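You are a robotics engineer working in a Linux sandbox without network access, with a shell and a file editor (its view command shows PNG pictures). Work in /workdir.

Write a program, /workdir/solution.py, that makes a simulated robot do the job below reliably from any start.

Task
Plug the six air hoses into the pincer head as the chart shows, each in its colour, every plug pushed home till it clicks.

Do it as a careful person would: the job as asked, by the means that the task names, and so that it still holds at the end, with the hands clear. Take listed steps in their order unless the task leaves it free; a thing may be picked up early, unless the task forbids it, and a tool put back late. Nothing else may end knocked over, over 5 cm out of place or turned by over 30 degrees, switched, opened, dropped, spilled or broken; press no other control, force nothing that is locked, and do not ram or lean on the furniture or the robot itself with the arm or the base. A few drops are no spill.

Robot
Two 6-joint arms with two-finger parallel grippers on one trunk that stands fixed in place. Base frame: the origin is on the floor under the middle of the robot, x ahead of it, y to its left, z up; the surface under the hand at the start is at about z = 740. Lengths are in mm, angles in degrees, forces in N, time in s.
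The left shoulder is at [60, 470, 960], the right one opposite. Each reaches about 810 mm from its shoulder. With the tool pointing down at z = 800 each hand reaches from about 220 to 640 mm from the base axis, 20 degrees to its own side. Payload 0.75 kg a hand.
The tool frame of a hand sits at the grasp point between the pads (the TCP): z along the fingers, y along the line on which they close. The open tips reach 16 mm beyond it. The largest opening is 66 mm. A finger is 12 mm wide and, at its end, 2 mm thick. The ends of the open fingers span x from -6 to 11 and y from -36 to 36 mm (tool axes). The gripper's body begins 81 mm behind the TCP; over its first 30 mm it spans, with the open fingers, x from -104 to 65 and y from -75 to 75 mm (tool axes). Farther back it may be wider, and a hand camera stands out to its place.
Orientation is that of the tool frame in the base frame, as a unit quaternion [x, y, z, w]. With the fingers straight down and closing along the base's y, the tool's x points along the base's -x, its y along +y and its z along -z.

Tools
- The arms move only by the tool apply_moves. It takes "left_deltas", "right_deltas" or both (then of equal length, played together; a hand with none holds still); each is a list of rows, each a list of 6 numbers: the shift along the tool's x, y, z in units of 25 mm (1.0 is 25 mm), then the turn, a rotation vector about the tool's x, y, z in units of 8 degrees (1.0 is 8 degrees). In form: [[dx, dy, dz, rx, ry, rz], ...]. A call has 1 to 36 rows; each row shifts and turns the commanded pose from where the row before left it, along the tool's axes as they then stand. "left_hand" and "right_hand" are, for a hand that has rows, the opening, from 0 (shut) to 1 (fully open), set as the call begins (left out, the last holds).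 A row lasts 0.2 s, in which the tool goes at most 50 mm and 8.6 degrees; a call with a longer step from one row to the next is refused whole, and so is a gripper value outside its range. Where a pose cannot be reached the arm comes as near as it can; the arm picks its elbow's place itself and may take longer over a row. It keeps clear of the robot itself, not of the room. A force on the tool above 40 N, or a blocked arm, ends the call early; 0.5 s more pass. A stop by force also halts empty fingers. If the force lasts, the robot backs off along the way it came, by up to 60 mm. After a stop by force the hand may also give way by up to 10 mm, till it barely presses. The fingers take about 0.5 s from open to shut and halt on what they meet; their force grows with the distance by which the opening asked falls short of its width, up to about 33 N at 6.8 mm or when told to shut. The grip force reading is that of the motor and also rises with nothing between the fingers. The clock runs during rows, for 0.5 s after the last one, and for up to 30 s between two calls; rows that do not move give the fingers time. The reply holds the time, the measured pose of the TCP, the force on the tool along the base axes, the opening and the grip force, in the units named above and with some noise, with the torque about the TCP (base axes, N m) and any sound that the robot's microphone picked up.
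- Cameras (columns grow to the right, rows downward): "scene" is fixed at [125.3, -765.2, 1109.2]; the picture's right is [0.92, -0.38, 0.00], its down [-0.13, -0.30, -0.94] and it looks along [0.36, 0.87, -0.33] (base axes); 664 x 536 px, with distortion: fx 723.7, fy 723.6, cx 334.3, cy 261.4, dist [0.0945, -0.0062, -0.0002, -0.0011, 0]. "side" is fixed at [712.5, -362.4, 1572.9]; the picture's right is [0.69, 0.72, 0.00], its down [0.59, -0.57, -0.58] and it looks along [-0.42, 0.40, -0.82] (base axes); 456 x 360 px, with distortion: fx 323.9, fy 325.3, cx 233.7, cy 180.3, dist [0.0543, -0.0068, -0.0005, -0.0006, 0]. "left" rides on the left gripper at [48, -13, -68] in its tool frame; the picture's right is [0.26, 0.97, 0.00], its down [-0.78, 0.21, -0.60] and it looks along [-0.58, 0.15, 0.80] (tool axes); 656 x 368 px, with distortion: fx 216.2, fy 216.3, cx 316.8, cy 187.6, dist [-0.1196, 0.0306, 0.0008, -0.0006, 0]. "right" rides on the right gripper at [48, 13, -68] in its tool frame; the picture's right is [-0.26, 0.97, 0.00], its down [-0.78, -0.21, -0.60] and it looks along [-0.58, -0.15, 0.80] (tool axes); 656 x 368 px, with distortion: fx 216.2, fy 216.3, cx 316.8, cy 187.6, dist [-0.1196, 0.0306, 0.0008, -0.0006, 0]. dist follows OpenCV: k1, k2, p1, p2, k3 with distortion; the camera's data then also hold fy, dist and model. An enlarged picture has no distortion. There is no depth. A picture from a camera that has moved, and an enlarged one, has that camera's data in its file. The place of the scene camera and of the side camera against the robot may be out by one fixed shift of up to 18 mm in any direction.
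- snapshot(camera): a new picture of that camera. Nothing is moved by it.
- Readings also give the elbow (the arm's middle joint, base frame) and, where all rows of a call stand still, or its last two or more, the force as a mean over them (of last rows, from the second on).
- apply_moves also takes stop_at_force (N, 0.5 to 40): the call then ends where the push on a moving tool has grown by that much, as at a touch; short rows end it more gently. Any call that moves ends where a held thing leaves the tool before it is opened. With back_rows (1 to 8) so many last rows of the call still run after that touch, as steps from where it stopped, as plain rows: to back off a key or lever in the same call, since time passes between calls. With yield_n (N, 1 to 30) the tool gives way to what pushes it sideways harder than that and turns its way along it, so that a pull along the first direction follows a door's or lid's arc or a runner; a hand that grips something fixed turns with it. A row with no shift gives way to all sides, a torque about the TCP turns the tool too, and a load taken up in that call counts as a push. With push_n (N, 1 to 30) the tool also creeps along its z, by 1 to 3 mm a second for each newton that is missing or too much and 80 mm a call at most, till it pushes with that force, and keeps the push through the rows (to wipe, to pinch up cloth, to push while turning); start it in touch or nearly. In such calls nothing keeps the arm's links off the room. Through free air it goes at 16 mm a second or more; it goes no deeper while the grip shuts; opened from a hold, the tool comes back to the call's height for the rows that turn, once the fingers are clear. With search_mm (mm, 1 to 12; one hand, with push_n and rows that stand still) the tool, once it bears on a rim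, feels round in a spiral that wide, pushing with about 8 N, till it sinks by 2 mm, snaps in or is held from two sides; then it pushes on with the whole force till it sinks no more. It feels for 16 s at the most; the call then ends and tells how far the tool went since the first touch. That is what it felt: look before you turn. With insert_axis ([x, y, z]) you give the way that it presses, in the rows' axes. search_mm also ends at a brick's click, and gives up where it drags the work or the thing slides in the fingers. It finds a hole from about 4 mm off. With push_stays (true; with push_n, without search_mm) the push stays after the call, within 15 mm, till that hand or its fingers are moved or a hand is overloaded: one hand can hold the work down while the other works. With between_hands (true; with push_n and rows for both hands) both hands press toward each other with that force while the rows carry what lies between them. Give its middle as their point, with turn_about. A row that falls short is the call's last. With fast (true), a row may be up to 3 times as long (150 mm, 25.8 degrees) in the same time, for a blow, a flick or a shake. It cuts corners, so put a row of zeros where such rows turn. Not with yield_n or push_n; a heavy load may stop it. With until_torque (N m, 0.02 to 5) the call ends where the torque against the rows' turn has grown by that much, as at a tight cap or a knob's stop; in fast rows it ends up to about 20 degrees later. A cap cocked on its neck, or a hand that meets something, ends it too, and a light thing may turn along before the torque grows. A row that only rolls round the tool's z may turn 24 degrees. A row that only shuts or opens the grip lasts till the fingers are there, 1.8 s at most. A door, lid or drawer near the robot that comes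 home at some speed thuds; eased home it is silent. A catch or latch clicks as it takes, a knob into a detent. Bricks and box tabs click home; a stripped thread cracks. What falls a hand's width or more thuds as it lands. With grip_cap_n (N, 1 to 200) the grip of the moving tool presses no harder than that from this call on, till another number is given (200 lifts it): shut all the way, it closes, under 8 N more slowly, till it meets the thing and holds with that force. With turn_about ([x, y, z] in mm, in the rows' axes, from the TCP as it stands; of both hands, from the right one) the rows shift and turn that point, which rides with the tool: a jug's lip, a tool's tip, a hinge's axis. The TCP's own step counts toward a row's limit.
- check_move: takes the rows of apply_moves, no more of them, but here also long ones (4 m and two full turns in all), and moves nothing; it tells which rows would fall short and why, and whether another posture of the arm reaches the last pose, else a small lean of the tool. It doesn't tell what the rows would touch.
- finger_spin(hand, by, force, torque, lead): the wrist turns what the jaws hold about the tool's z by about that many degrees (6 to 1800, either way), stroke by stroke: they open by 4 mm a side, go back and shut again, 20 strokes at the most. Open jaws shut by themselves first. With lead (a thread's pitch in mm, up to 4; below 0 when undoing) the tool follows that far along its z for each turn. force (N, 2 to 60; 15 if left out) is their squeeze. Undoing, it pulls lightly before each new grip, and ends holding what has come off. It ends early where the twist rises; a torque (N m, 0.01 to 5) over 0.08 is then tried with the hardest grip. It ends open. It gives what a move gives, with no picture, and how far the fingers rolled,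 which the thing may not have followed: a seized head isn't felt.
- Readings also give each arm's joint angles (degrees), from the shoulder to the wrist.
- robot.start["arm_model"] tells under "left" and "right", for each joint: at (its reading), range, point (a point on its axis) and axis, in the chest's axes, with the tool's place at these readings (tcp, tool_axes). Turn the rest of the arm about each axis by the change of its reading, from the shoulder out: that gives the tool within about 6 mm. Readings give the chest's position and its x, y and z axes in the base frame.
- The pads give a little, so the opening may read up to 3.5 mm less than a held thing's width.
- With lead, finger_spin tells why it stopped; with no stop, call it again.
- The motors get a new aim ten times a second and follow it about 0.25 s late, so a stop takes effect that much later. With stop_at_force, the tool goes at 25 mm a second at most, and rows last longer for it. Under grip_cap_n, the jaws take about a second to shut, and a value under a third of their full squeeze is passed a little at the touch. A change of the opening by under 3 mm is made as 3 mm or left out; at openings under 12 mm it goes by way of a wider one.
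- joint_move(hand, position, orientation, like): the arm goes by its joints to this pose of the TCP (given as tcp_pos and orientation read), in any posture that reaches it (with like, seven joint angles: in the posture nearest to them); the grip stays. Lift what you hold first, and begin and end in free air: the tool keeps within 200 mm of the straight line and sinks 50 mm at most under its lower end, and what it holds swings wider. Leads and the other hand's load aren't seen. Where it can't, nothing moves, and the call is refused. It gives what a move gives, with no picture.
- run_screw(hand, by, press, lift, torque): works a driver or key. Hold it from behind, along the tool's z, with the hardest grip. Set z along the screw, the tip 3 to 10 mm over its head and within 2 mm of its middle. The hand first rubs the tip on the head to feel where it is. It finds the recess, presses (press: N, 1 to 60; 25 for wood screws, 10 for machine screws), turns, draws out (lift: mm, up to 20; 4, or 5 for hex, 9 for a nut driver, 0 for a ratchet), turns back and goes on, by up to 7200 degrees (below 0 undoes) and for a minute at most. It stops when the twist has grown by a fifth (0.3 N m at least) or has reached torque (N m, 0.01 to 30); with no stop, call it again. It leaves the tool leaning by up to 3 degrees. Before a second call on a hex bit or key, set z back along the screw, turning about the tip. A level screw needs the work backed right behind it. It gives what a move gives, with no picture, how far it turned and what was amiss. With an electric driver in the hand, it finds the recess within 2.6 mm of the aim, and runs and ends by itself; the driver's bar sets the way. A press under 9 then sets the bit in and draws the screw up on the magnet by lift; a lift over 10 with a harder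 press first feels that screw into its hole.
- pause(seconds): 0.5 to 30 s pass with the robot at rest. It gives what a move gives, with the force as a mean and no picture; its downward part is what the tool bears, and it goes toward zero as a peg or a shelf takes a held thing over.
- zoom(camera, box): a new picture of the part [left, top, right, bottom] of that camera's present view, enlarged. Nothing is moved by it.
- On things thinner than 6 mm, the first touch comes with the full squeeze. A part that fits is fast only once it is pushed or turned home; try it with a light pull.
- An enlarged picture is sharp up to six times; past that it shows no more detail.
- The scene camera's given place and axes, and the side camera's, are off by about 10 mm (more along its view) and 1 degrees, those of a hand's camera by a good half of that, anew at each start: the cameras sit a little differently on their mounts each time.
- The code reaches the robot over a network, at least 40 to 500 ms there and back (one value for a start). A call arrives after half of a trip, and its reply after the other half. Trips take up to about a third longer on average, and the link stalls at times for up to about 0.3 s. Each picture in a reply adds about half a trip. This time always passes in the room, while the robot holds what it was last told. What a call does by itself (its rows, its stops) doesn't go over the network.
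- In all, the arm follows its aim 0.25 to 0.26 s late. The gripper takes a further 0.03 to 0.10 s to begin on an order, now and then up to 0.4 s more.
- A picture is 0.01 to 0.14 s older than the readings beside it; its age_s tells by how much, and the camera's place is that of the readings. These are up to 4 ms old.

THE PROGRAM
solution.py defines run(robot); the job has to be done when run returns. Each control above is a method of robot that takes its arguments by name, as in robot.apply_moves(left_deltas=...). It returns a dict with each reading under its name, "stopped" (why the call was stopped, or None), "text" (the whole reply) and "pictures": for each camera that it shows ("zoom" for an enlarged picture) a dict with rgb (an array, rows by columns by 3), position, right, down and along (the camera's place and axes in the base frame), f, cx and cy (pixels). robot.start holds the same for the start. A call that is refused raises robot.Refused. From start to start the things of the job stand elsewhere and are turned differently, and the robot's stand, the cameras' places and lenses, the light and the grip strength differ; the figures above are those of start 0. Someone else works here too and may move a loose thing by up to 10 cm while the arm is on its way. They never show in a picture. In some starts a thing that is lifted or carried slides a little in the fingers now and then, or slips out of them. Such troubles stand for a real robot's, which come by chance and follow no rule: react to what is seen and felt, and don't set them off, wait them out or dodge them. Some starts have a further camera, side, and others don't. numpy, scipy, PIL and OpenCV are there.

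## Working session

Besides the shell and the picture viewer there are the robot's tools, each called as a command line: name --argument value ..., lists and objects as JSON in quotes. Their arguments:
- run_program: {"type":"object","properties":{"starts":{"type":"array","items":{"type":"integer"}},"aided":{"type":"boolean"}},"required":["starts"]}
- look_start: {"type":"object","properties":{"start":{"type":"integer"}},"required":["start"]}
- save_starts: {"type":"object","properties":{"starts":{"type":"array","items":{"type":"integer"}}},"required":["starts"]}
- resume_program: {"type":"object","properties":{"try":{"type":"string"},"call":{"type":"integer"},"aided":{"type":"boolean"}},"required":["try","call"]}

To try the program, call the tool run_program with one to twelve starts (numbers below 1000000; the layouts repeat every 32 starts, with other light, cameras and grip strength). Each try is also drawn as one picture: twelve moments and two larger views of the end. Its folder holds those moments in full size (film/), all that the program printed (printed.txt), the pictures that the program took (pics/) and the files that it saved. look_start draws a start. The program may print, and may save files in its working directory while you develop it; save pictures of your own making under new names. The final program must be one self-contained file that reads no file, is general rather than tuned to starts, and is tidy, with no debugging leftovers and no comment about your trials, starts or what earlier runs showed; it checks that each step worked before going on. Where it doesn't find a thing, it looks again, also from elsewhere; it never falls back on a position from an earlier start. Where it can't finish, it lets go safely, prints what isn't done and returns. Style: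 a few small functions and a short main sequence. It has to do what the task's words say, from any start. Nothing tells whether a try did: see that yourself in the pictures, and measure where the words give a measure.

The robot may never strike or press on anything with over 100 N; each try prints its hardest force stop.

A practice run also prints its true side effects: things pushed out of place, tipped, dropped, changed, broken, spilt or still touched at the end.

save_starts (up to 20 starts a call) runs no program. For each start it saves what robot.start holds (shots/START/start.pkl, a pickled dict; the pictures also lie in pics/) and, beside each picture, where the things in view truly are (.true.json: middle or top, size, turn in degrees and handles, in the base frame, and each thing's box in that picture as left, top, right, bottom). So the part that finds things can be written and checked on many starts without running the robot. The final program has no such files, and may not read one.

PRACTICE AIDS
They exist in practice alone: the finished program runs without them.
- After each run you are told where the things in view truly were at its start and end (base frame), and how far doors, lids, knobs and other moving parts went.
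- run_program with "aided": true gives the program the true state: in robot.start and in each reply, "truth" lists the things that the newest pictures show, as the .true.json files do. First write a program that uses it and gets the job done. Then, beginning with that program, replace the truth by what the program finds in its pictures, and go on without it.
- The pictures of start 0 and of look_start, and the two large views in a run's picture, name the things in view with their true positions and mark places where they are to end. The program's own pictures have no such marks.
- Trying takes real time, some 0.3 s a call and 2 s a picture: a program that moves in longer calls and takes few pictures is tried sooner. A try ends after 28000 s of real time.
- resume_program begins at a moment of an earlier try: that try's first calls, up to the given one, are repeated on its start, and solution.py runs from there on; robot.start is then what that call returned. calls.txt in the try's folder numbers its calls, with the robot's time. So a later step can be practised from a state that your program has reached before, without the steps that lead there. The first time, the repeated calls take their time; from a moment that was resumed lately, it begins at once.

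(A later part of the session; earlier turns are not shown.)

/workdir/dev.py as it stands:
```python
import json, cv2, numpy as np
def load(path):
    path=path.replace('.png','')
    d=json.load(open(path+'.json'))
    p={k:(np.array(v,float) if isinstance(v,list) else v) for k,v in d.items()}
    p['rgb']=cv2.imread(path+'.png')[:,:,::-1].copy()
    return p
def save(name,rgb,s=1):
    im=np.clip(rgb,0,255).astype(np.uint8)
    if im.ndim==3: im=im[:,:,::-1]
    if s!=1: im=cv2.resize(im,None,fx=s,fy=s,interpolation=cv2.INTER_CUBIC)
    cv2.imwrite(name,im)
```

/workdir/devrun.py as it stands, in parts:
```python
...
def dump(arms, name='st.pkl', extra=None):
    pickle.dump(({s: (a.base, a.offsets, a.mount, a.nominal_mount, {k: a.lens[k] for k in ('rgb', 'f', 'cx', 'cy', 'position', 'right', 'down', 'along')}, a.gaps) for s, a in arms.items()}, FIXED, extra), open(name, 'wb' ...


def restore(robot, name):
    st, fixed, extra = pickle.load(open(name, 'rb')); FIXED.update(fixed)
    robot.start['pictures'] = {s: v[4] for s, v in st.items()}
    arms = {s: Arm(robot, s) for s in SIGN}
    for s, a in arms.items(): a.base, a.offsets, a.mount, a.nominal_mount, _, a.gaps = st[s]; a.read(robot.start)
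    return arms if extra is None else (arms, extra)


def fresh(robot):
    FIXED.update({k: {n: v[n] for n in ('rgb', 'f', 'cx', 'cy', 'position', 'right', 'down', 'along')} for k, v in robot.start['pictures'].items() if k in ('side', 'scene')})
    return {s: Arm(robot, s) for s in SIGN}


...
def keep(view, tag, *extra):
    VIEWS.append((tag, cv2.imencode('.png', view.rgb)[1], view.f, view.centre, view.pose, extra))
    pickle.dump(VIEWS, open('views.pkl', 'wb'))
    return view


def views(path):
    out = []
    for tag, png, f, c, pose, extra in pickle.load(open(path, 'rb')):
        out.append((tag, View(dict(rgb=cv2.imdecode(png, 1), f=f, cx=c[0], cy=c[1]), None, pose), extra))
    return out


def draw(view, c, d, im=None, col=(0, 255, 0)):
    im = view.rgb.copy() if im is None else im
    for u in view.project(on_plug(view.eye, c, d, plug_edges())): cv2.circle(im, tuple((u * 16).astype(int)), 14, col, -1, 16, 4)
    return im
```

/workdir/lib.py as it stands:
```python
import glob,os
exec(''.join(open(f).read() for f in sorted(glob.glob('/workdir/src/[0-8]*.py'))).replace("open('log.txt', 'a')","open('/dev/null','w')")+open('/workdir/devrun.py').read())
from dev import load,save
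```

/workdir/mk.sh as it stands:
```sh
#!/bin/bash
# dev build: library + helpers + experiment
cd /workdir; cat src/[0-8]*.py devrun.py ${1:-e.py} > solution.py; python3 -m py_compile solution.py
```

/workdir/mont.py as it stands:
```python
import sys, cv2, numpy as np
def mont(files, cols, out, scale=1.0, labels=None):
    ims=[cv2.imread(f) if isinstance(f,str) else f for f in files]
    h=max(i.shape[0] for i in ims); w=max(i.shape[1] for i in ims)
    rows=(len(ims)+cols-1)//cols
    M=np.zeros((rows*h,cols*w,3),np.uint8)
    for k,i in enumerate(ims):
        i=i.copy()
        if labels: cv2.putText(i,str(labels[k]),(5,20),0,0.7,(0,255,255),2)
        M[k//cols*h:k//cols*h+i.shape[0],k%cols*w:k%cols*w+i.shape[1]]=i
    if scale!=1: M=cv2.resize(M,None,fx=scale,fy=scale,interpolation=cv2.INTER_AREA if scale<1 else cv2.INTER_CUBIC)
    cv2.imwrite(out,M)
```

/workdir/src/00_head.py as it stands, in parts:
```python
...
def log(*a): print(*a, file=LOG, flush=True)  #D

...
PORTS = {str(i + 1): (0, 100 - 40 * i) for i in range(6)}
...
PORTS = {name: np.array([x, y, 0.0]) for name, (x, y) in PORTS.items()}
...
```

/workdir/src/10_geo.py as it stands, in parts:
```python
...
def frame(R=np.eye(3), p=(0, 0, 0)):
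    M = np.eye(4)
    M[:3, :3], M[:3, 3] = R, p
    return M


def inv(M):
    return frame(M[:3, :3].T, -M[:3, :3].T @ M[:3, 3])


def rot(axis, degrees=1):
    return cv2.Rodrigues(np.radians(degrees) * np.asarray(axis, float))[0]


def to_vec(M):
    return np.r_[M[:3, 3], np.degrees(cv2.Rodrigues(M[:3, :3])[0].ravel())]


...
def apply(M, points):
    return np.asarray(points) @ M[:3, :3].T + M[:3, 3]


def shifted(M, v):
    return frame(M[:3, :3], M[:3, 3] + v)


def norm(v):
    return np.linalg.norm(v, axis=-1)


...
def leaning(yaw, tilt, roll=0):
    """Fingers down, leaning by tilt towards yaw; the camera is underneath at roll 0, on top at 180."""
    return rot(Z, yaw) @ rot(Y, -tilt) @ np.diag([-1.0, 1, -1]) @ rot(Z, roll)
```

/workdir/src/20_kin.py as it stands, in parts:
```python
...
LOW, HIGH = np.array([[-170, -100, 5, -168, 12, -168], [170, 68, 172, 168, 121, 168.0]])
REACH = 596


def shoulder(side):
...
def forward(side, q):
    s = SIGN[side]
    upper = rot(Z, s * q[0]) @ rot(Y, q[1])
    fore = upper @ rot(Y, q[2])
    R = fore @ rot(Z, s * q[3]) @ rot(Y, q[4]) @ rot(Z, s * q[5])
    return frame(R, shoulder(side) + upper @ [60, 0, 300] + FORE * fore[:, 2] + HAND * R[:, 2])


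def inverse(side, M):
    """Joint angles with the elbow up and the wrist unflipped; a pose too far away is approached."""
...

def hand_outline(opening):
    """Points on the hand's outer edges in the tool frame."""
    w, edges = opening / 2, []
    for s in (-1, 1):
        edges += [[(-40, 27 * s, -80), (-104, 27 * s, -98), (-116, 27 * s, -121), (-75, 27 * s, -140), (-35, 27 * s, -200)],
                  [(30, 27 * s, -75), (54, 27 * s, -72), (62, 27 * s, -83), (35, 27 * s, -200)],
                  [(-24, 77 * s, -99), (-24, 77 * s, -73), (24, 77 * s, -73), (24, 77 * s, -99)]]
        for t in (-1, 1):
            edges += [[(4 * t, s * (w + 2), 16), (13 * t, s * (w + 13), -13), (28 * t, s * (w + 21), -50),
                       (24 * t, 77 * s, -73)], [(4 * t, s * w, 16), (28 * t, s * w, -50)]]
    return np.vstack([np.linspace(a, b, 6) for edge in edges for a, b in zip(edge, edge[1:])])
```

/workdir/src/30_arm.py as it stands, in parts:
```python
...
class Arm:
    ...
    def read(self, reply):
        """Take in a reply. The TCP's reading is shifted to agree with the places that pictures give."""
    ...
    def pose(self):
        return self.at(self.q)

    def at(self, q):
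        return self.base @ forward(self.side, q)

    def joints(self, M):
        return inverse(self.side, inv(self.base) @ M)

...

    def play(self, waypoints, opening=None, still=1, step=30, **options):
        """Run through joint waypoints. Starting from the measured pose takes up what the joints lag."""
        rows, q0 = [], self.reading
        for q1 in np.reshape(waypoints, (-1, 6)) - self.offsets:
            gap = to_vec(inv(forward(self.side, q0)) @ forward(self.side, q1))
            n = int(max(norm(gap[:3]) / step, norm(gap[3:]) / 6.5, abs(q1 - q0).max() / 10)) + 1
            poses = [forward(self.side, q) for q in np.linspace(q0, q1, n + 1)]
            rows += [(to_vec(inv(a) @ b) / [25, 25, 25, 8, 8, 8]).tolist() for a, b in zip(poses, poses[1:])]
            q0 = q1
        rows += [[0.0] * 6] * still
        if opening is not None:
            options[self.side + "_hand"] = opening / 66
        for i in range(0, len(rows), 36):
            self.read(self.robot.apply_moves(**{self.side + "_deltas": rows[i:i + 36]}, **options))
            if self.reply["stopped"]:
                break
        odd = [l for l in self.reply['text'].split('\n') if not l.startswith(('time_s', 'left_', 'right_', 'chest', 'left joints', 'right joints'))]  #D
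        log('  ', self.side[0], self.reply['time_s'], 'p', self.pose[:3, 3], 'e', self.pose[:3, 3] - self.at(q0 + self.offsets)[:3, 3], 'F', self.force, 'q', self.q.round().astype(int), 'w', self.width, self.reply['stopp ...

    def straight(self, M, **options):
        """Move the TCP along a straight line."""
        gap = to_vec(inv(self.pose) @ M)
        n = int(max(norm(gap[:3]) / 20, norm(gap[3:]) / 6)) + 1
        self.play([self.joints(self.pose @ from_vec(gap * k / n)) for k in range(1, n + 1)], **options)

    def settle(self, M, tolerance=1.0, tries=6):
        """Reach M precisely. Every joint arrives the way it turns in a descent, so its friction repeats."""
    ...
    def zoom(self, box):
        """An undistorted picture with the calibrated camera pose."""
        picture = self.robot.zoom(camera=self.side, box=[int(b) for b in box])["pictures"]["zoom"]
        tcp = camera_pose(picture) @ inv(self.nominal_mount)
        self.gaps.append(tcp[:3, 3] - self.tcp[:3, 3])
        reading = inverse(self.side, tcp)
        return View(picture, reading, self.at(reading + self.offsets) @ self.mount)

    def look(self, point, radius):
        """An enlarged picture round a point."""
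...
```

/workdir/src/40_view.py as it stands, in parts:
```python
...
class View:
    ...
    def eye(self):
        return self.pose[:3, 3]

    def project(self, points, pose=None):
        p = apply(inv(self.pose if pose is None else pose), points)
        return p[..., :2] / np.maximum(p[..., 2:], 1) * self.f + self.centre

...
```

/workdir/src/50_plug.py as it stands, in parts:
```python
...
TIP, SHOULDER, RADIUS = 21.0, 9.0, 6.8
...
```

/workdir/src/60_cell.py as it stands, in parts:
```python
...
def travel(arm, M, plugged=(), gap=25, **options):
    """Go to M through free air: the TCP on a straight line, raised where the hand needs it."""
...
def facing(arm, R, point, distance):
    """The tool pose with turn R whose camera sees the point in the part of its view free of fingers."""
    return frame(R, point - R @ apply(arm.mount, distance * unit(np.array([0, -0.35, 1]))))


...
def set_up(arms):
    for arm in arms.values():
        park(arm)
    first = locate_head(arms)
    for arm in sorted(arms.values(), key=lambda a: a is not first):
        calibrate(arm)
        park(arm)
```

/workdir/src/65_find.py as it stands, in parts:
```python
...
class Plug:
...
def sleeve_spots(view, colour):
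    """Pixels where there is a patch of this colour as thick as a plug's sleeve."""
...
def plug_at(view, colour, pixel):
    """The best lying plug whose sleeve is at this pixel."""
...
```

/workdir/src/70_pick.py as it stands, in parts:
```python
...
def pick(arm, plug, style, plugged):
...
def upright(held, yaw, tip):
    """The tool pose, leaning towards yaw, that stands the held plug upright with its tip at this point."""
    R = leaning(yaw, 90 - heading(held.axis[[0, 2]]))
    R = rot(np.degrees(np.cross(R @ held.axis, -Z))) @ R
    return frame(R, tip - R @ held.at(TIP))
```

```bash
cd /workdir && cat > e.py <<'E'


def run(robot):
    arms = fresh(robot); set_up(arms); dump(arms); arm = arms['left']; eye = arms['right']
    log('gaps', np.median(arm.gaps, 0), np.median(eye.gaps, 0))
    travel(arm, frame(leaning(-90, 42, 180), (50, 360, 150)), still=3)
    v = arm.zoom([90, 0, 566, 268])
    P = [plug_at(v, 'red', u) for u in sleeve_spots(v, 'red')]; P = [p for p in P if p.score > .35]; log(P)
    p = min(P, key=lambda p: norm(p.centre[:2] - [130, 215]))
    held = pick(arm, p, (42, 0, 180), ())
    hole = PORTS['TOE red']; yaw = -90
    travel(arm, upright(held, yaw, hole + 25 * Z), gap=12, still=2)
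    travel(eye, facing(eye, leaning(15, 42, 0), hole + 10 * Z, 160), opening=66, still=3)
    tip = lambda: apply(arm.pose, held.at(TIP)) - hole
    def both(tag):
        keep(arm.look(apply(arm.pose, held.at(8)), 40), tag + 'o', arm.pose, held.centre, held.axis); keep(eye.look(hole + 10 * Z, 40), tag + 'e', arm.pose, held.centre, held.axis)
    arm.settle(upright(held, yaw, hole + 5 * Z))
    both('s')
    dump(arms, 'st2.pkl', (held.centre, held.axis, hole))
    for k, off in enumerate([(0, 0), (0, 0), (1.5, 0), (-1.5, 0), (0, 1.5), (0, -1.5), (0, 2.5), (0, -2.5)]):
        arm.settle(upright(held, -90, hole + np.r_[off, 0] + 2.5 * Z), 0.8, 4)
        a = tip(); M = arm.pose
        arm.straight(shifted(M, -(a[2] + 5) * Z), step=1.5, still=2)
        b = tip(); log('TRY', a, b, arm.force); both(str(k))
        arm.straight(shifted(arm.pose, 22 * Z), step=6)
E
./mk.sh; cat > t.py <<'E'
from lib import *
import sys
V=[x for x in views(sorted(glob.glob('runs/*/views.pkl'))[-1]) if x[0][-1] in 'oe']
hole=PORTS['TOE red']
ims=[]
for tag,v,e in V:
    M,c,d=e; im=draw(v,apply(M,c),M[:3,:3]@d)
    for u in v.project(hole+3.6*np.array([rot(Z,a)@X for a in range(0,360,30)])): cv2.circle(im,tuple((u*16).astype(int)),12,(255,255,0),-1,16,4)
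    u=v.project(hole+9*Z).astype(int); u=np.clip(u,[110,110],[656-110,im.shape[0]-110])
    ims.append(cv2.resize(im[u[1]-110:u[1]+110,u[0]-110:u[0]+110],None,fx=1.2,fy=1.2,interpolation=cv2.INTER_CUBIC)[::-1,::-1,::-1])
from mont import mont
mont(ims,6,'v/a.png',1,[t for t,_,_ in V])
E
cp t.py pairs.py
```

```text
(no output)
```

run_program --starts '[6]' --aided true

```text
start 6: the program ran to its end; ended at 342 s after 145 calls; force stops 0; side effects: wh plug2a is still touched; picture: runs/021_start6/film.png
truly, at the start (base frame, mm): blue air hose middle [341.0, 289.0, 743.0]; blue hose plug middle [280.0, 208.0, 747.0], turned -25.0 degrees; blue hose plug middle [320.0, 190.0, 747.0], turned -24.0 degrees; red air hose middle [413.0, 308.0, 743.0]; red hose plug middle [376.0, 214.0, 747.0], turned -8.0 degrees; red hose plug middle [420.0, 207.0, 747.0], turned 172.0 degrees; red air hose middle [531.0, 245.0, 743.0]; red hose plug middle [472.0, 164.0, 747.0], turned -23.0 degrees; red hose plug middle [512.0, 146.0, 747.0], turned 156.0 degrees; red air hose middle [255.0, -331.0, 743.0]; red hose plug middle [254.0, -230.0, 747.0], turned 166.0 degrees; red hose plug middle [298.0, -239.0, 747.0], turned 167.0 degrees; blue air hose middle [409.0, -411.0, 743.0]; blue hose plug middle [382.0, -314.0, 747.0], turned 172.0 degrees; blue hose plug middle [426.0, -311.0, 747.0], turned 3.0 degrees; blue air hose middle [527.0, -355.0, 743.0]
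truly, at the end (base frame, mm): blue air hose middle [341.0, 289.0, 743.0]; blue hose plug middle [280.0, 208.0, 747.0], turned -25.0 degrees; blue hose plug middle [320.0, 190.0, 747.0], turned -24.0 degrees; red air hose middle [413.0, 308.0, 743.0]; red hose plug middle [376.0, 214.0, 747.0], turned -8.0 degrees; red hose plug middle [420.0, 207.0, 747.0], turned 172.0 degrees; red air hose middle [486.0, 5.0, 834.0]; red hose plug middle [404.0, -53.0, 807.0], turned 98.0 degrees; red hose plug middle [517.0, 104.0, 754.0], turned -144.0 degrees; red air hose middle [255.0, -331.0, 743.0]; red hose plug middle [254.0, -230.0, 747.0], turned 166.0 degrees; red hose plug middle [298.0, -239.0, 747.0], turned 167.0 degrees; blue air hose middle [409.0, -411.0, 743.0]; blue hose plug middle [382.0, -314.0, 747.0], turned 172.0 degrees; blue hose plug middle [426.0, -311.0, 747.0], turned 3.0 degrees; blue air hose middle [527.0, -355.0, 743.0]
```

```bash
cd /workdir && grep -E "TRY|held|expect|gaps|cal" runs/021_start6/log.txt; python3 pairs.py; grep -n zoom runs/021_start6/calls.txt | tail -20 | tr '\n' ' '
```

```text
cal left 15 [340.3 -53.7 783.7] [ 9.7  5.8 -0.7 -0.   0.1  1.2 -0.2 -0.2 -0.2  1.2 -0.9 -1.3  1.6 -1.4 -7.7  0.2 -0.2  0.1] res 0.08 0.82
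cal right 16 [337.5 -46.6 778.7] [12.5 -1.4  4.3  0.3 -0.1  0.5 -0.2  0.1  0.3  1.8 -1.3 -0.7 -2.3 -1.2  8.2 -0.3 -0.1 -0.2] res 0.12 0.63
gaps [-0.2 -1.5  0.4] [-0.2  0.6 -0.4]
expect [ 1.9  0.3 14.2] [17.5  0.2 28.3]
held [ 2.7  0.9 14.9] tip [19.3  1.1 27.7] ang 37.6 0.5 [np.float64(0.37), np.float64(0.37), np.float64(0.38)]
held [ 2.4  0.5 15.1] tip [18.5  0.2 28.6] ang 39.8 -0.8 [np.float64(0.36), np.float64(0.37), np.float64(0.37)]
TRY [0.7 0.5 2.2] [ 0.4 -0.7 -3. ] [-5.2  5.7  4.1]
TRY [0.2 0.2 1.5] [ 0.2 -0.1 -3.1] [-4.7  6.6  3.9]
TRY [ 1.1 -0.4  1.7] [ 1.6 -1.  -2.9] [-5.8  7.9  5.2]
TRY [-1.5  0.5  2.4] [ 0.4 -0.6 -2.8] [-3.3  4.4  2.5]
TRY [-0.4  2.4  2.2] [-0.3  1.3 -2.6] [-3.8  4.   2.8]
TRY [-0.1 -1.5  2.6] [ 1.1 -3.  -2. ] [-4.2  4.9  4.4]
TRY [0.2 2.3 3.1] [ 0.6  1.9 -3.8] [-5.4  7.2  4. ]
TRY [ 0.6 -3.   2.7] [ 1.3 -4.2 -2.2] [-4.5  6.   5.4]
81:81 214.3 s zoom 83:83 218.1 s zoom 90:90 242.0 s zoom 91:91 242.6 s zoom 97:97 255.0 s zoom 98:98 255.7 s zoom 103:103 265.5 s zoom 104:104 266.1 s zoom 109:109 276.1 s zoom 110:110 276.9 s zoom 115:115 286.7 s zoom 116:116 287.3 s zoom 123:123 301.8 s zoom 124:124 302.5 s zoom 130:130 314.7 s zoom 131:131 315.4 s zoom 136:136 325.4 s zoom 137:137 326.1 s zoom 143:143 338.4 s zoom 144:144 339.2 s zoom 
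```

View /workdir/v/a.png

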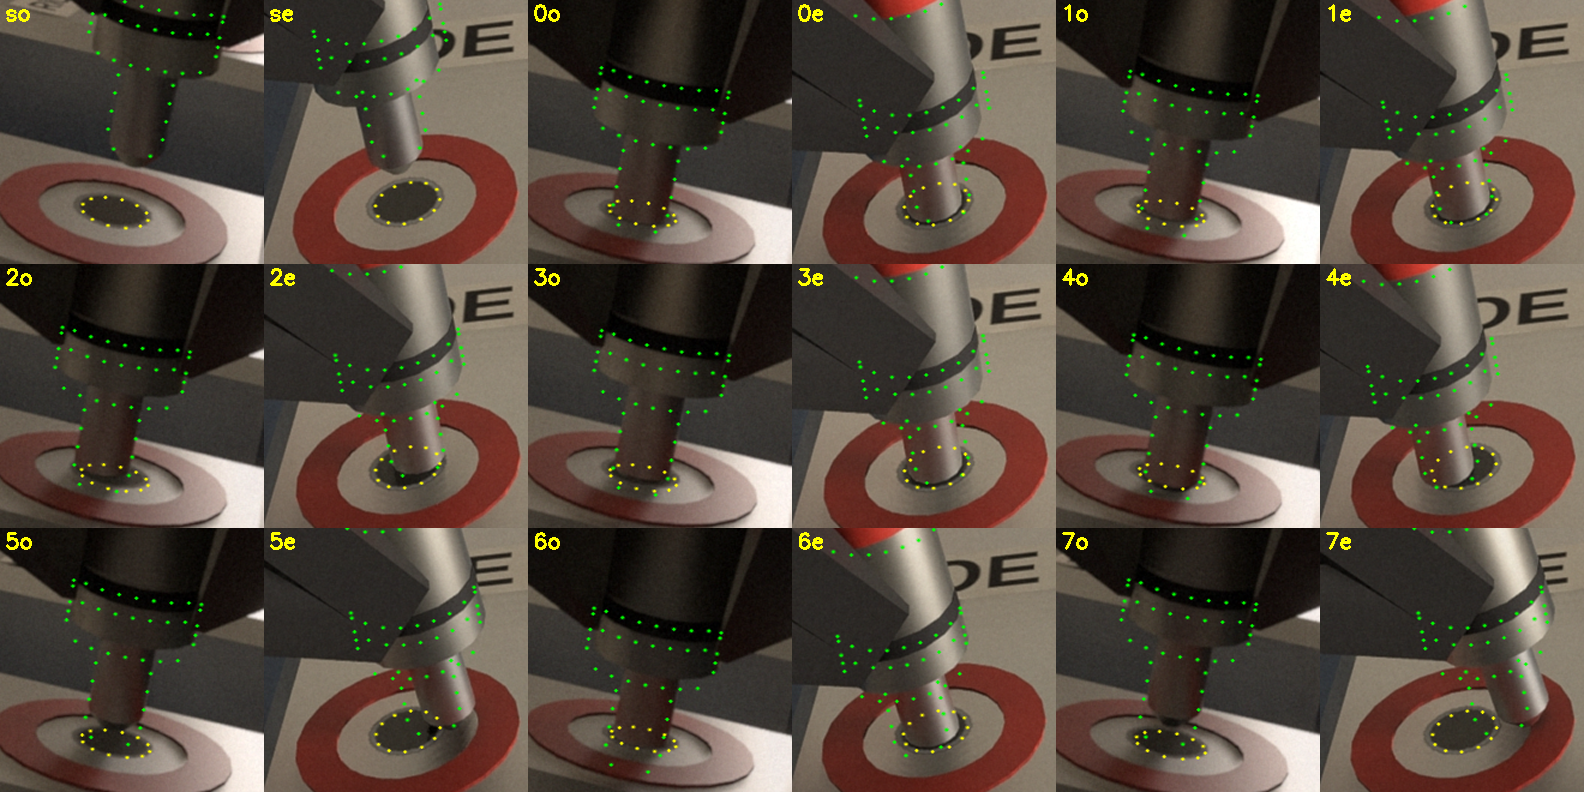

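```bash
cd /workdir && cat > e.py <<'E'


def run(robot):
    arms, (c, d, hole) = restore(robot, '/workdir/runs/021_start6/st2.pkl'); arm = arms['left']; eye = arms['right']; held = Plug('red', c, d, 1)
    tip = lambda: apply(arm.pose, held.at(TIP)) - hole
    def both(tag):
        log('TRY', tag, tip(), arm.force, arm.torque, arm.width, arm.reply['left_gripper_force'])
        keep(arm.look(apply(arm.pose, held.at(8)), 40), tag + 'o', arm.pose, held.centre, held.axis); keep(eye.look(hole + 10 * Z, 40), tag + 'e', arm.pose, held.centre, held.axis)
    arm.settle(upright(held, -90, hole + 1.5 * Z), 0.8, 4)
    both('a')
    arm.play([], still=5, push_n=12, search_mm=3, insert_axis=(-arm.pose[2, :3]).tolist()); both('b')
    arm.play([], still=5, push_n=20, search_mm=2, insert_axis=(-arm.pose[2, :3]).tolist()); both('c')
    arm.play([], still=5, push_n=30, search_mm=2, insert_axis=(-arm.pose[2, :3]).tolist()); both('d')
    arm.play([], opening=26, still=5); both('f')
E
./mk.sh; tail -1 runs/021_start6/calls.txt; sed -n 88,92p runs/021_start6/calls.txt
```

```text
145 341.4 s apply_moves
88 239.2 s apply_moves
89 241.5 s apply_moves
90 242.0 s zoom
91 242.6 s zoom
92 245.2 s apply_moves
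```

resume_program --try "021_start6" --call 89 --aided true

```text
start 6: the program ran to its end; ended at 313 s after 18 calls; force stops 0; side effects: none; picture: runs/022_start6/film.png
truly, at the start (base frame, mm): blue air hose middle [341.0, 289.0, 743.0]; blue hose plug middle [280.0, 208.0, 747.0], turned -25.0 degrees; blue hose plug middle [320.0, 190.0, 747.0], turned -24.0 degrees; red air hose middle [413.0, 308.0, 743.0]; red hose plug middle [376.0, 214.0, 747.0], turned -8.0 degrees; red hose plug middle [420.0, 207.0, 747.0], turned 172.0 degrees; red air hose middle [531.0, 245.0, 743.0]; red hose plug middle [472.0, 164.0, 747.0], turned -23.0 degrees; red hose plug middle [512.0, 146.0, 747.0], turned 156.0 degrees; red air hose middle [255.0, -331.0, 743.0]; red hose plug middle [254.0, -230.0, 747.0], turned 166.0 degrees; red hose plug middle [298.0, -239.0, 747.0], turned 167.0 degrees; blue air hose middle [409.0, -411.0, 743.0]; blue hose plug middle [382.0, -314.0, 747.0], turned 172.0 degrees; blue hose plug middle [426.0, -311.0, 747.0], turned 3.0 degrees; blue air hose middle [527.0, -355.0, 743.0]
truly, at the end (base frame, mm): blue air hose middle [341.0, 289.0, 743.0]; blue hose plug middle [280.0, 208.0, 747.0], turned -25.0 degrees; blue hose plug middle [320.0, 190.0, 747.0], turned -24.0 degrees; red air hose middle [413.0, 308.0, 743.0]; red hose plug middle [376.0, 214.0, 747.0], turned -8.0 degrees; red hose plug middle [420.0, 207.0, 747.0], turned 172.0 degrees; red air hose middle [485.0, 1.0, 829.0]; red hose plug middle [404.0, -50.0, 794.0], turned 101.0 degrees; red hose plug middle [517.0, 104.0, 754.0], turned -142.0 degrees; red air hose middle [255.0, -331.0, 743.0]; red hose plug middle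 [254.0, -230.0, 747.0], turned 166.0 degrees; red hose plug middle [298.0, -239.0, 747.0], turned 167.0 degrees; blue air hose middle [409.0, -411.0, 743.0]; blue hose plug middle [382.0, -314.0, 747.0], turned 172.0 degrees; blue hose plug middle [426.0, -311.0, 747.0], turned 3.0 degrees; blue air hose middle [527.0, -355.0, 743.0]
```

```bash
cd /workdir && cat runs/022_start6/log.txt | cut -c1-600; python3 pairs.py
```

```text
   l 243.9 p [66.  13.9 31.8] e [-0.3  3.8 -2.2] F [-4.6  7.1  5.5] q [ 46  46  81  70  34 -99] w 12.0 
   l 246.3 p [64.6 10.7 31.3] e [-1.7  0.6 -2.7] F [-4.   4.7  3.5] q [  46   46   80   71   34 -100] w 12.0 
   l 248.7 p [65.   9.6 32.4] e [-1.3 -0.5 -1.5] F [-4.7  5.   2.9] q [ 46  46  80  71  34 -99] w 12.2 
   l 251.1 p [66.  10.1 34. ] e [-0.3 -0.   0. ] F [-4.5  5.5  3.8] q [  46   46   80   71   34 -100] w 12.2 
TRY a [-0.3 -0.1  1.6] [-4.5  5.5  3.8] [ 0.   0.1 -0. ] 12.2 33.3
   l 270.4 p [66.  10.5 23.5] e [  0.    0.4 -10.5] F [-1.5  1.2  9.4] q [  46   48   82   80   34 -111] w 12.4  the left tool went since the first touch: [-0.7, 1.9, -4.6]
TRY b [ 0.3 -1.3 -8.4] [-1.5  1.2  9.4] [-0.3 -0.   0.1] 12.4 33.4
   l 288.9 p [66.  11.  22.1] e [-0.1  0.5 -1.5] F [ 0.7 -3.5  9.7] q [  46   48   82   82   34 -112] w 12.4  the left tool went since the first touch: [0.0, 0.2, -1.8]
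TRY c [ 0.5 -1.  -9.8] [ 0.7 -3.5  9.7] [-0.3 -0.1  0.2] 12.4 33.4
   l 307.6 p [65.9 10.1 19.3] e [-0.1 -0.8 -2.7] F [ 3.5 -1.8  9.6] q [  46   47   83   83   31 -113] w 12.4  the left tool went since the first touch: [-0.6, -1.1, -2.6]
TRY d [  0.9  -1.5 -12.6] [ 3.5 -1.8  9.6] [-0.2 -0.2  0.2] 12.4 32.4
   l 311.1 p [64.  10.8 17.7] e [-1.9  0.7 -1.7] F [6.1 0.3 8.8] q [  46   48   83   83   32 -113] w 25.2 
TRY f [ -1.3  -0.8 -14.3] [6.1 0.3 8.8] [ 0.  -0.1  0.1] 25.2 0.0
```

View /workdir/v/a.png

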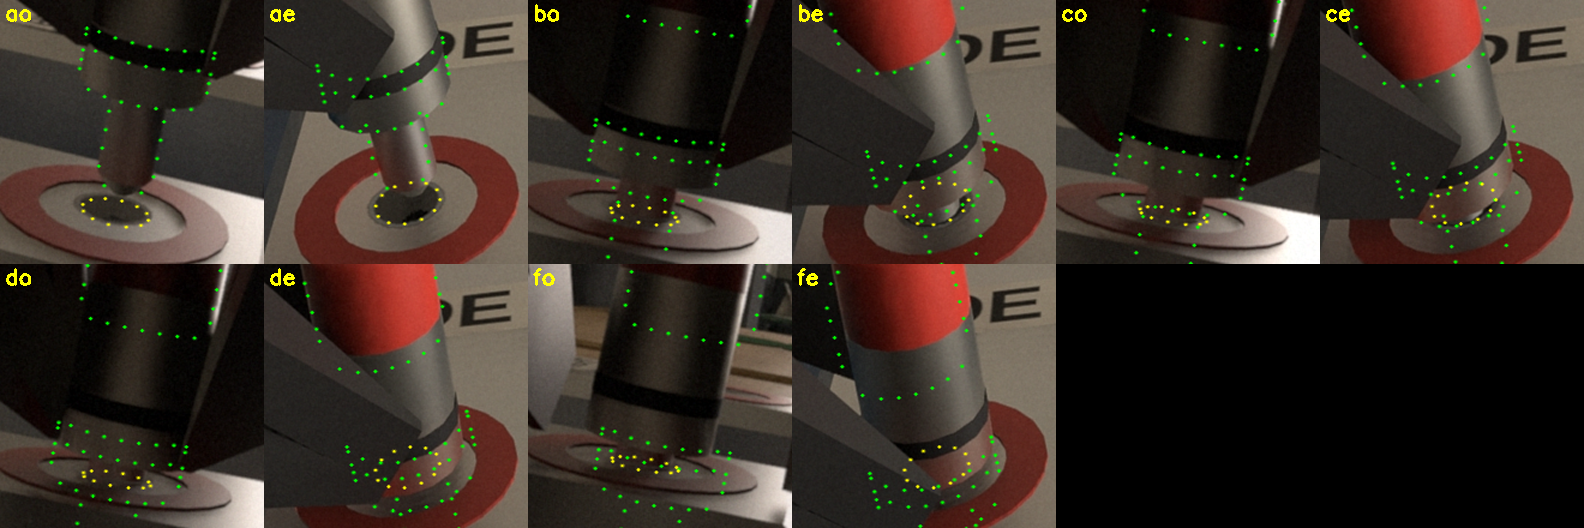

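```bash
cd /workdir && cat > e.py <<'E'


def jacobian(side, q):
    M = forward(side, q)
    moved = [forward(side, q + 0.01 * e) for e in np.eye(6)]
    return np.array([np.r_[(N[:3, 3] - M[:3, 3]) / 1000, Rotation.from_matrix(N[:3, :3] @ M[:3, :3].T).as_rotvec()] for N in moved]).T / np.radians(0.01)


def run(robot):
    arms = restore(robot, '/workdir/runs/021_start6/st.pkl'); D = []
    arm = arms['left']; h = 'left'
    for yaw, tilt, roll, p in ((-110, 45, 0, (-20, 60, 0)), (-20, 45, 0, (-30, -20, 0))):
        M = frame(leaning(yaw, tilt, roll), p); travel(arm, shifted(M, 40 * Z), opening=0, gap=10, still=4); arm.settle(shifted(M, 21 * Z))
        c = arm.reading.copy(); q0 = c.copy()
        def step(c1):
            nonlocal c
            P = [forward(h, q) for q in np.linspace(c, c1, 5)]; c = c1
            arm.read(robot.apply_moves(left_deltas=[(to_vec(inv(a) @ b) / [25, 25, 25, 8, 8, 8]).tolist() for a, b in zip(P, P[1:])] + [[0] * 6] * 4))
            D.append(np.r_[c, arm.reading, arm.force, arm.torque]); log(arm.pose[:3, 3], arm.reading - q0, arm.force, arm.torque, arm.reply['stopped'])
        step(inverse(h, shifted(forward(h, c), -5 * Z))); c0 = c.copy(); q0 = arm.reading.copy()
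        for F in (3, 6, 10, 15, 20, 10, 0):
            step(c0 + np.degrees(jacobian(h, q0).T @ [0, 0, -F, 0, 0, 0] / [60, 265, 280, 20, 50, 20]))
        arm.straight(shifted(arm.pose, 70 * Z))
    np.save('D.npy', D)
E
./mk.sh; grep -n "" runs/021_start6/calls.txt | sed -n 72,75p
```

```text
72:72 184.5 s zoom
73:73 193.5 s apply_moves
74:74 200.5 s apply_moves
75:75 201.0 s zoom
```

resume_program --try "021_start6" --call 73 --aided true

```text
start 6: the program ran to its end; ended at 265 s after 25 calls; force stops 0; side effects: none; picture: runs/023_start6/film.png
truly, at the start (base frame, mm): blue air hose middle [341.0, 289.0, 743.0]; blue hose plug middle [280.0, 208.0, 747.0], turned -25.0 degrees; blue hose plug middle [320.0, 190.0, 747.0], turned -24.0 degrees; red air hose middle [413.0, 308.0, 743.0]; red hose plug middle [376.0, 214.0, 747.0], turned -8.0 degrees; red hose plug middle [420.0, 207.0, 747.0], turned 172.0 degrees; red air hose middle [531.0, 245.0, 743.0]; red hose plug middle [472.0, 164.0, 747.0], turned -23.0 degrees; red hose plug middle [512.0, 146.0, 747.0], turned 156.0 degrees; red air hose middle [255.0, -331.0, 743.0]; red hose plug middle [254.0, -230.0, 747.0], turned 166.0 degrees; red hose plug middle [298.0, -239.0, 747.0], turned 167.0 degrees; blue air hose middle [409.0, -411.0, 743.0]; blue hose plug middle [382.0, -314.0, 747.0], turned 172.0 degrees; blue hose plug middle [426.0, -311.0, 747.0], turned 3.0 degrees; blue air hose middle [527.0, -355.0, 743.0]
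truly, at the end (base frame, mm): blue air hose middle [341.0, 289.0, 743.0]; blue hose plug middle [280.0, 208.0, 747.0], turned -25.0 degrees; blue hose plug middle [320.0, 190.0, 747.0], turned -24.0 degrees; red air hose middle [413.0, 308.0, 743.0]; red hose plug middle [376.0, 214.0, 747.0], turned -8.0 degrees; red hose plug middle [420.0, 207.0, 747.0], turned 172.0 degrees; red air hose middle [531.0, 245.0, 743.0]; red hose plug middle [472.0, 164.0, 747.0], turned -23.0 degrees; red hose plug middle [512.0, 146.0, 747.0], turned 156.0 degrees; red air hose middle [255.0, -331.0, 743.0]; red hose plug middle [254.0, -230.0, 747.0], turned 166.0 degrees; red hose plug middle [298.0, -239.0, 747.0], turned 167.0 degrees; blue air hose middle [409.0, -411.0, 743.0]; blue hose plug middle [382.0, -314.0, 747.0], turned 172.0 degrees; blue hose plug middle [426.0, -311.0, 747.0], turned 3.0 degrees; blue air hose middle [527.0, -355.0, 743.0]
```

```bash
cd /workdir && cat runs/023_start6/log.txt | cut -c1-200; cat > t.py <<'E'
from lib import *
np.set_printoptions(precision=2)
exec(open('e.py').read())
D=np.load('runs/023_start6/D.npy')
for seg in (D[:8],D[8:]):
    dq=np.radians(seg[:,:6]-seg[:,6:12]); tau=np.array([-jacobian('left',r[6:12]).T@r[12:] for r in seg])
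    print(np.c_[np.degrees(dq),tau])
    print([np.polyfit(dq[:,j],tau[:,j],1).round(1) for j in range(6)])
E
python3 t.py
```

```text
travel 19 lift 0.0 0.0 0.0
   l 200.2 p [-15.4  66.2  36.9] e [ 4.6  6.2 -3.1] F [-3.9  4.5  2.5] q [  46   37   95   61   45 -108] w 0.0 
   l 202.5 p [-20.   59.4  21.7] e [ 0.  -0.6  0.7] F [-3.5  3.9  2.6] q [  47   39   94   65   44 -112] w 0.0 
[-19.8  59.1  17.7] [-0.   0.6 -0.1  0.7 -0.1 -0.9] [-3.   4.9  4.3] [ 0.1 -0.1  0. ] None
[-19.7  58.8  17.7] [ 0.   0.  -0.1 -0.2  0.  -0. ] [-2.5  5.3  8.4] [0.1 0.1 0. ] None
[-19.7  58.8  17.7] [ 0.1 -0.  -0.1 -0.4 -0.1 -0.2] [-1.2  3.8 11.9] [ 0.   0.2 -0. ] None
[-19.9  58.7  17.8] [ 0.3 -0.1 -0.3 -1.3 -0.3  0. ] [-3.3  4.5 15.9] [-0.1  0.2 -0.1] None
[-19.9  58.7  17.8] [ 0.3 -0.1 -0.5 -1.9 -0.2  0.1] [-1.4  2.5 20.6] [-0.1  0.3  0. ] None
[-20.1  58.5  17.9] [ 0.5 -0.3 -0.5 -2.7 -0.6 -0. ] [-3.2  4.  27.1] [-0.1  0.2 -0.1] None
[-19.9  58.6  17.8] [ 0.3 -0.1 -0.4 -1.7 -0.2 -0.2] [-2.   5.  16.6] [ 0.1 -0.   0. ] None
[-18.4  56.7  18. ] [ 0.2  0.1 -0.5 -0.1 -0.4  0.1] [ 1.1 -0.6  1.8] [ 0.   0.1 -0. ] None
   l 225.1 p [-23.6  60.7  72.9] e [ -5.2   4.  -15.1] F [-0.4  0.4 -3.7] q [  47   33   94   59   48 -103] w 0.0 
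travel 34 lift 0.0 0.0 0.0
   l 234.7 p [-21.7 -24.   57.8] e [ 8.3 -4.  17.8] F [0.6 0.1 2.2] q [ 76  45  76 -58  46  94] w 0.0 
   l 237.1 p [-29.4 -15.4  17.9] e [ 0.6  4.6 -3.1] F [-1.6  8.7  5. ] q [ 76  48  78 -59  43  97] w 0.0 
   l 239.5 p [-31.8 -19.7  18.7] e [-1.8  0.3 -2.3] F [-1.5  7.9  2.6] q [ 77  48  78 -59  43  98] w 0.0 
   l 241.8 p [-29.5 -20.   21.3] e [0.5 0.  0.3] F [-1.1  8.5  1.9] q [ 77  48  77 -59  44  97] w 0.0 
[-29.4 -20.8  17.8] [ 0.   0.5 -0.1 -0.6 -0.4  0.7] [-1.9  7.6  3.6] [ 0.   0.  -0.1] None
[-29.3 -21.1  17.9] [-0.   0.1 -0.4  0.6  0.2 -0.1] [-1.8  9.4  7. ] [-0.  -0.  -0.1] None
[-29.1 -21.1  17.9] [-0.   0.2 -0.7  1.   0.5 -0.3] [-1.9  8.  11.4] [-0.  -0.  -0.1] None
[-28.9 -21.   17.9] [-0.2  0.1 -0.8  1.7  0.4 -0.3] [-0.6  5.5 14.7] [ 0.1 -0.1  0.1] None
[-28.6 -20.7  17.8] [-0.3  0.2 -1.   2.5  0.6 -0.2] [ 0.1  2.9 19.1] [ 0.2 -0.1  0.1] None
[-28.3 -20.5  17.9] [-0.4  0.1 -1.1  3.2  0.4 -0.3] [-0.6  6.3 26.3] [ 0.1 -0.2 -0.2] None
[-28.7 -20.8  17.8] [-0.2  0.2 -1.2  2.6  0.7 -0.3] [-2.   7.  16.2] [0.  0.1 0. ] None
[-29.  -23.9  18. ] [ 0.   0.4 -0.9  0.2  0.1 -0.2] [ 0.4 -1.4  1.1] [0.  0.  0.1] None
   l 264.4 p [-30.7 -19.9  71.3] e [ -1.7   4.  -16.6] F [ 1.3 -2.7 -3. ] q [ 77  43  76 -53  48  88] w 0.0 
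[[ 0.02  0.05  0.05 -0.12 -0.13  0.14 -0.11  1.3  -0.81  0.25 -0.83  0.02]
 [-0.01  0.34  0.35 -0.71 -0.35  0.18  0.26  3.25  0.18 -0.2  -1.09 -0.13]
 [-0.07  0.73  0.51 -1.27 -0.4   0.38  0.35  5.35  1.82 -0.73 -1.13 -0.11]
 [-0.23  1.28  0.89 -1.4  -0.49  0.12 -0.42  7.22  2.35 -1.01 -1.72 -0.04]
 [-0.28  1.82  1.38 -2.11 -0.9   0.    0.01  9.95  4.48 -1.76 -1.6  -0.19]
 [-0.48  2.52  1.7  -2.63 -0.86  0.15 -0.53 13.02  5.59 -2.12 -2.25 -0.07]
 [-0.27  1.26  1.05 -0.99 -0.54  0.29  0.41  7.65  2.72 -0.9  -1.28 -0.03]
 [-0.15 -0.1   0.5   0.02  0.24  0.05  0.34  1.04  0.83 -0.24  0.05 -0.03]]
[array([62.2,  0.2]), array([265.8,   1.5]), array([217.7,  -0.9]), array([48.2,  0.1]), array([96.9, -0.5]), array([ 3. , -0.1])]
[[-0.    0.13  0.    0.12  0.1  -0.09  0.86  0.86 -1.31 -0.19 -1.25  0.04]
 [ 0.02  0.4   0.56  0.41 -0.2   0.03  1.29  2.62 -0.7   0.12 -1.62  0.04]
 [ 0.03  0.67  1.07  0.83 -0.58  0.17  0.94  5.36  1.09  0.59 -1.5   0.03]
 [ 0.17  1.26  1.41  1.24 -0.57  0.21  1.13  7.71  2.99  1.2  -1.36  0.03]
 [ 0.26  1.86  2.    1.91 -0.87  0.1   0.84 10.59  5.1   1.83 -1.1   0.09]
 [ 0.42  2.59  2.38  2.61 -0.82  0.24  1.11 14.39  6.46  2.47 -1.52  0.22]
 [ 0.23  1.16  1.82  0.38 -0.9   0.25  0.7   8.32  2.92  1.03 -1.4  -0.02]
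 [-0.02 -0.3   0.88 -0.11  0.02  0.16 -0.06  0.86  0.77  0.17  0.12 -0.03]]
[array([48.6,  0.7]), array([288.7,   1.5]), array([191.2,  -2.1]), array([52.1,  0.1]), array([36.4, -0.9]), array([3.6, 0. ])]
```

```bash
cd /workdir && python3 - <<'E'
s=open('src/20_kin.py').read()
s=s.replace('''REACH = 596
''','''REACH = 596
STIFFNESS = np.array([50, 270, 225, 45, 45, 15.0])
''')
s=s.replace('''def hand_outline''','''def lead_for(side, q, point, force):
    """Degrees by which the joints must be aimed ahead for a point of the tool to push with this force."""
    torques = [(apply(forward(side, q + e), point) - apply(forward(side, q - e), point)) @ force / 1000 / np.radians(2)
               for e in np.eye(6)]
    return np.degrees(torques / STIFFNESS)


def hand_outline''')
open('src/20_kin.py','w').write(s)
s=open('src/30_arm.py').read()
s=s.replace('''    def play(self, waypoints, opening=None, still=1, step=30, **options):
        """Run through joint waypoints. Starting from the measured pose takes up what the joints lag."""
        rows, q0 = [], self.reading
''','''    def play(self, waypoints, opening=None, still=1, step=30, start=None, **options):
        """Run through joint waypoints. Starting from the measured pose takes up what the joints lag."""
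        rows, q0 = [], self.reading if start is None else start - self.offsets
''')
open('src/30_arm.py','w').write(s)
E
cat > e.py <<'E'


def run(robot):
    arms, (c, d, hole) = restore(robot, '/workdir/runs/021_start6/st2.pkl'); arm = arms['left']; eye = arms['right']; held = Plug('red', c, d, 1)
    tip = lambda: apply(arm.pose, held.at(TIP)) - hole
    def both(tag):
        log('TRY', tag, tip(), arm.force, arm.torque, arm.width, 'axis', np.degrees(arm.pose[:2, :3] @ held.axis))
        keep(arm.look(apply(arm.pose, held.at(8)), 40), tag + 'o', arm.pose, held.centre, held.axis); keep(eye.look(hole + 10 * Z, 40), tag + 'e', arm.pose, held.centre, held.axis)
    arm.settle(upright(held, -90, hole + 2 * Z), 0.8, 4)
    aim = arm.q
    def push(F, down):
        nonlocal aim
        q = arm.joints(upright(held, -90, hole + (tip()[2] - down) * Z))
        new = q + lead_for(arm.side, q, held.at(TIP), -F * Z)
        arm.play(np.linspace(aim, new, 5)[1:], start=aim, still=1); aim = new
    push(0, 5); both('a')
    for F in (3, 6, 9, 12, 15):
        push(F, 1); both(str(F))
        if tip()[2] < -8.5: break
    push(0, 0)
    arm.play([], opening=22, still=3)
    held = Plug('red', c + 8 * d, d, 1)
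    arm.settle(upright(held, -90, hole - 8 * Z), 0.8, 3); arm.play([], opening=0, still=5); aim = arm.q; both('re')
    for F in (5, 10, 15, 20, 25, 30):
        push(F, 0.5); log('TRY', F, tip(), arm.force)
        if F in (15, 30): both(str(F))
E
./mk.sh
```

```text
(no output)
```

resume_program --try "021_start6" --call 89 --aided true

```text
start 6: the program ran to its end; ended at 300 s after 40 calls; force stops 0; side effects: wh plug2a is still touched; picture: runs/024_start6/film.png
truly, at the start (base frame, mm): blue air hose middle [341.0, 289.0, 743.0]; blue hose plug middle [280.0, 208.0, 747.0], turned -25.0 degrees; blue hose plug middle [320.0, 190.0, 747.0], turned -24.0 degrees; red air hose middle [413.0, 308.0, 743.0]; red hose plug middle [376.0, 214.0, 747.0], turned -8.0 degrees; red hose plug middle [420.0, 207.0, 747.0], turned 172.0 degrees; red air hose middle [531.0, 245.0, 743.0]; red hose plug middle [472.0, 164.0, 747.0], turned -23.0 degrees; red hose plug middle [512.0, 146.0, 747.0], turned 156.0 degrees; red air hose middle [255.0, -331.0, 743.0]; red hose plug middle [254.0, -230.0, 747.0], turned 166.0 degrees; red hose plug middle [298.0, -239.0, 747.0], turned 167.0 degrees; blue air hose middle [409.0, -411.0, 743.0]; blue hose plug middle [382.0, -314.0, 747.0], turned 172.0 degrees; blue hose plug middle [426.0, -311.0, 747.0], turned 3.0 degrees; blue air hose middle [527.0, -355.0, 743.0]
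truly, at the end (base frame, mm): blue air hose middle [341.0, 289.0, 743.0]; blue hose plug middle [280.0, 208.0, 747.0], turned -25.0 degrees; blue hose plug middle [320.0, 190.0, 747.0], turned -24.0 degrees; red air hose middle [413.0, 308.0, 743.0]; red hose plug middle [376.0, 214.0, 747.0], turned -8.0 degrees; red hose plug middle [420.0, 207.0, 747.0], turned 172.0 degrees; red air hose middle [486.0, 1.0, 828.0]; red hose plug middle [405.0, -50.0, 791.0], turned 96.0 degrees; red hose plug middle [517.0, 104.0, 754.0], turned -142.0 degrees; red air hose middle [255.0, -331.0, 743.0]; red hose plug middle [254.0, -230.0, 747.0], turned 166.0 degrees; red hose plug middle [298.0, -239.0, 747.0], turned 167.0 degrees; blue air hose middle [409.0, -411.0, 743.0]; blue hose plug middle [382.0, -314.0, 747.0], turned 172.0 degrees; blue hose plug middle [426.0, -311.0, 747.0], turned 3.0 degrees; blue air hose middle [527.0, -355.0, 743.0]
```

```bash
cd /workdir && cat runs/024_start6/log.txt | cut -c1-260; python3 pairs.py
```

```text
   l 243.9 p [66.1 13.8 31.8] e [-0.2  3.7 -2.7] F [-4.4  7.   5.5] q [ 46  46  80  70  34 -99] w 12.2 
   l 246.3 p [63.6  9.6 32.5] e [-2.8 -0.5 -2. ] F [-2.8  2.9  2.9] q [  46   46   81   72   34 -101] w 12.0 
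   l 248.6 p [65.4 10.7 32.4] e [-0.9  0.6 -2.1] F [-4.8  5.   2.9] q [  46   46   80   71   34 -100] w 12.0 
   l 251.2 p [66.8 10.2 34.3] e [ 0.5  0.1 -0.2] F [-4.9  6.6  2.7] q [ 46  46  80  70  34 -99] w 12.0 
   l 253.1 p [66.7  9.7 30.8] e [ 0.4 -0.4  1.6] F [-5.1  7.6  3.6] q [ 46  47  80  71  34 -99] w 12.0 
TRY a [ 0.4 -0.3 -1.7] [-5.1  7.6  3.6] [0.1 0.  0. ] 12.0 axis [-0.1  0.2]
   l 256.4 p [66.6  8.6 29.4] e [ 1.8 -3.8  6. ] F [-3.9  2.1  2.5] q [  46   47   80   71   34 -100] w 12.0 
TRY 3 [ 0.4 -1.5 -3.1] [-3.9  2.1  2.5] [-0.1 -0.1  0. ] 12.0 axis [0.3 0. ]
   l 259.8 p [67.   8.2 28. ] e [ 3.8 -6.5 12.4] F [-1.6  1.1  6. ] q [  46   47   80   71   34 -100] w 12.0 
TRY 6 [ 0.7 -1.9 -4.5] [-1.6  1.1  6. ] [-0.1 -0.1 -0. ] 12.0 axis [0.2 0. ]
   l 263.1 p [66.7  8.8 26.1] e [ 5.1 -8.3 18.1] F [-0.9 -0.4  7.5] q [  46   47   80   72   34 -101] w 12.0 
TRY 9 [ 0.5 -1.3 -6.4] [-0.9 -0.4  7.5] [-0.2 -0.  -0.1] 12.0 axis [ 0.3 -0. ]
   l 266.5 p [66.9  8.5 24.8] e [  7.  -11.1  25.1] F [ 0.3 -0.5 11.8] q [  46   48   80   72   33 -102] w 12.0 
TRY 12 [ 0.8 -1.7 -7.6] [ 0.3 -0.5 11.8] [-0.1  0.1 -0.1] 12.0 axis [ 0.4 -0.1]
   l 269.8 p [66.8  8.6 23.9] e [  8.6 -13.5  31.5] F [-1.7  1.  15. ] q [  46   48   80   73   33 -102] w 12.0 
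TRY 15 [ 0.6 -1.6 -8.5] [-1.7  1.  15. ] [-0.3  0.  -0.1] 12.0 axis [ 0.3 -0.2]
   l 273.1 p [66.7  8.4 23.7] e [ 0.4 -1.7 -0.2] F [0.6 1.  1.4] q [  46   48   80   72   33 -101] w 12.0 
   l 274.8 p [66.8  7.7 24.1] e [ 0.1 -0.7  0.4] F [ 0.5 -0.2  0.8] q [  46   48   80   73   33 -102] w 22.1 
   l 277.1 p [65.9 12.1 34.2] e [-0.4  2.   1.7] F [-4.9  5.2  3. ] q [ 46  46  80  71  34 -99] w 22.1 
   l 279.6 p [66.7 10.8 31.7] e [ 0.4  0.7 -0.8] F [-4.4  4.6  1.8] q [ 46  46  80  71  34 -99] w 22.1 
   l 281.9 p [66.2  9.2 33.7] e [-0.1 -0.9  1.2] F [-4.2  4.   3.5] q [  46   46   80   72   34 -100] w 22.1 
   l 284.0 p [66.4  9.  33.7] e [ 0.2 -0.2  0. ] F [-4.   6.5  3.5] q [  46   46   80   72   34 -100] w 12.4 
TRY re [ 0.  -1.4 -6.7] [-4.   6.5  3.5] [ 0.   0.1 -0.1] 12.4 axis [-0.  -0.4]
   l 287.4 p [66.6  8.8 33.7] e [ 2.8 -5.1 11.1] F [-3.9  3.   7.5] q [  46   47   80   71   34 -100] w 12.4 
TRY 5 [ 0.3 -1.5 -6.7] [-3.9  3.   7.5]
   l 289.3 p [66.6  8.9 33.7] e [ 5.5 -8.9 21.7] F [-1.   1.2 10.9] q [  46   46   80   71   34 -100] w 12.6 
TRY 10 [ 0.5 -1.3 -6.7] [-1.   1.2 10.9]
   l 291.3 p [66.4  9.  33.6] e [  8.2 -12.9  32. ] F [-0.4  0.3 16.5] q [  46   46   80   71   34 -100] w 12.6 
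TRY 15 [ 0.4 -1.1 -6.8] [-0.4  0.3 16.5]
TRY 15 [ 0.4 -1.1 -6.8] [-0.4  0.3 16.5] [-0.2  0.1 -0.1] 12.6 axis [0.5 0.1]
   l 294.6 p [66.4  9.  32.6] e [ 11.1 -17.1  41.4] F [ 0.2  0.7 18.6] q [  46   46   80   71   34 -101] w 12.6 
TRY 20 [ 0.6 -1.1 -7.9] [ 0.2  0.7 18.6]
   l 296.6 p [66.5 10.7 25.7] e [ 14.4 -19.7  45.6] F [ 2.5 -1.9 19.6] q [  46   47   80   71   33 -101] w 12.6  heard: snap
TRY 25 [  0.9   1.2 -14.9] [ 2.5 -1.9 19.6]
   l 298.6 p [66.9 12.3 18. ] e [ 17.9 -23.   54.8] F [ 1.9 -1.2 25.9] q [  46   48   80   71   33 -102] w 12.4 
TRY 30 [  1.4   3.  -22.7] [ 1.9 -1.2 25.9]
TRY 30 [  1.4   3.  -22.7] [ 1.9 -1.2 25.9] [-0.3  0.1 -0.2] 12.4 axis [1.3 1.2]
```

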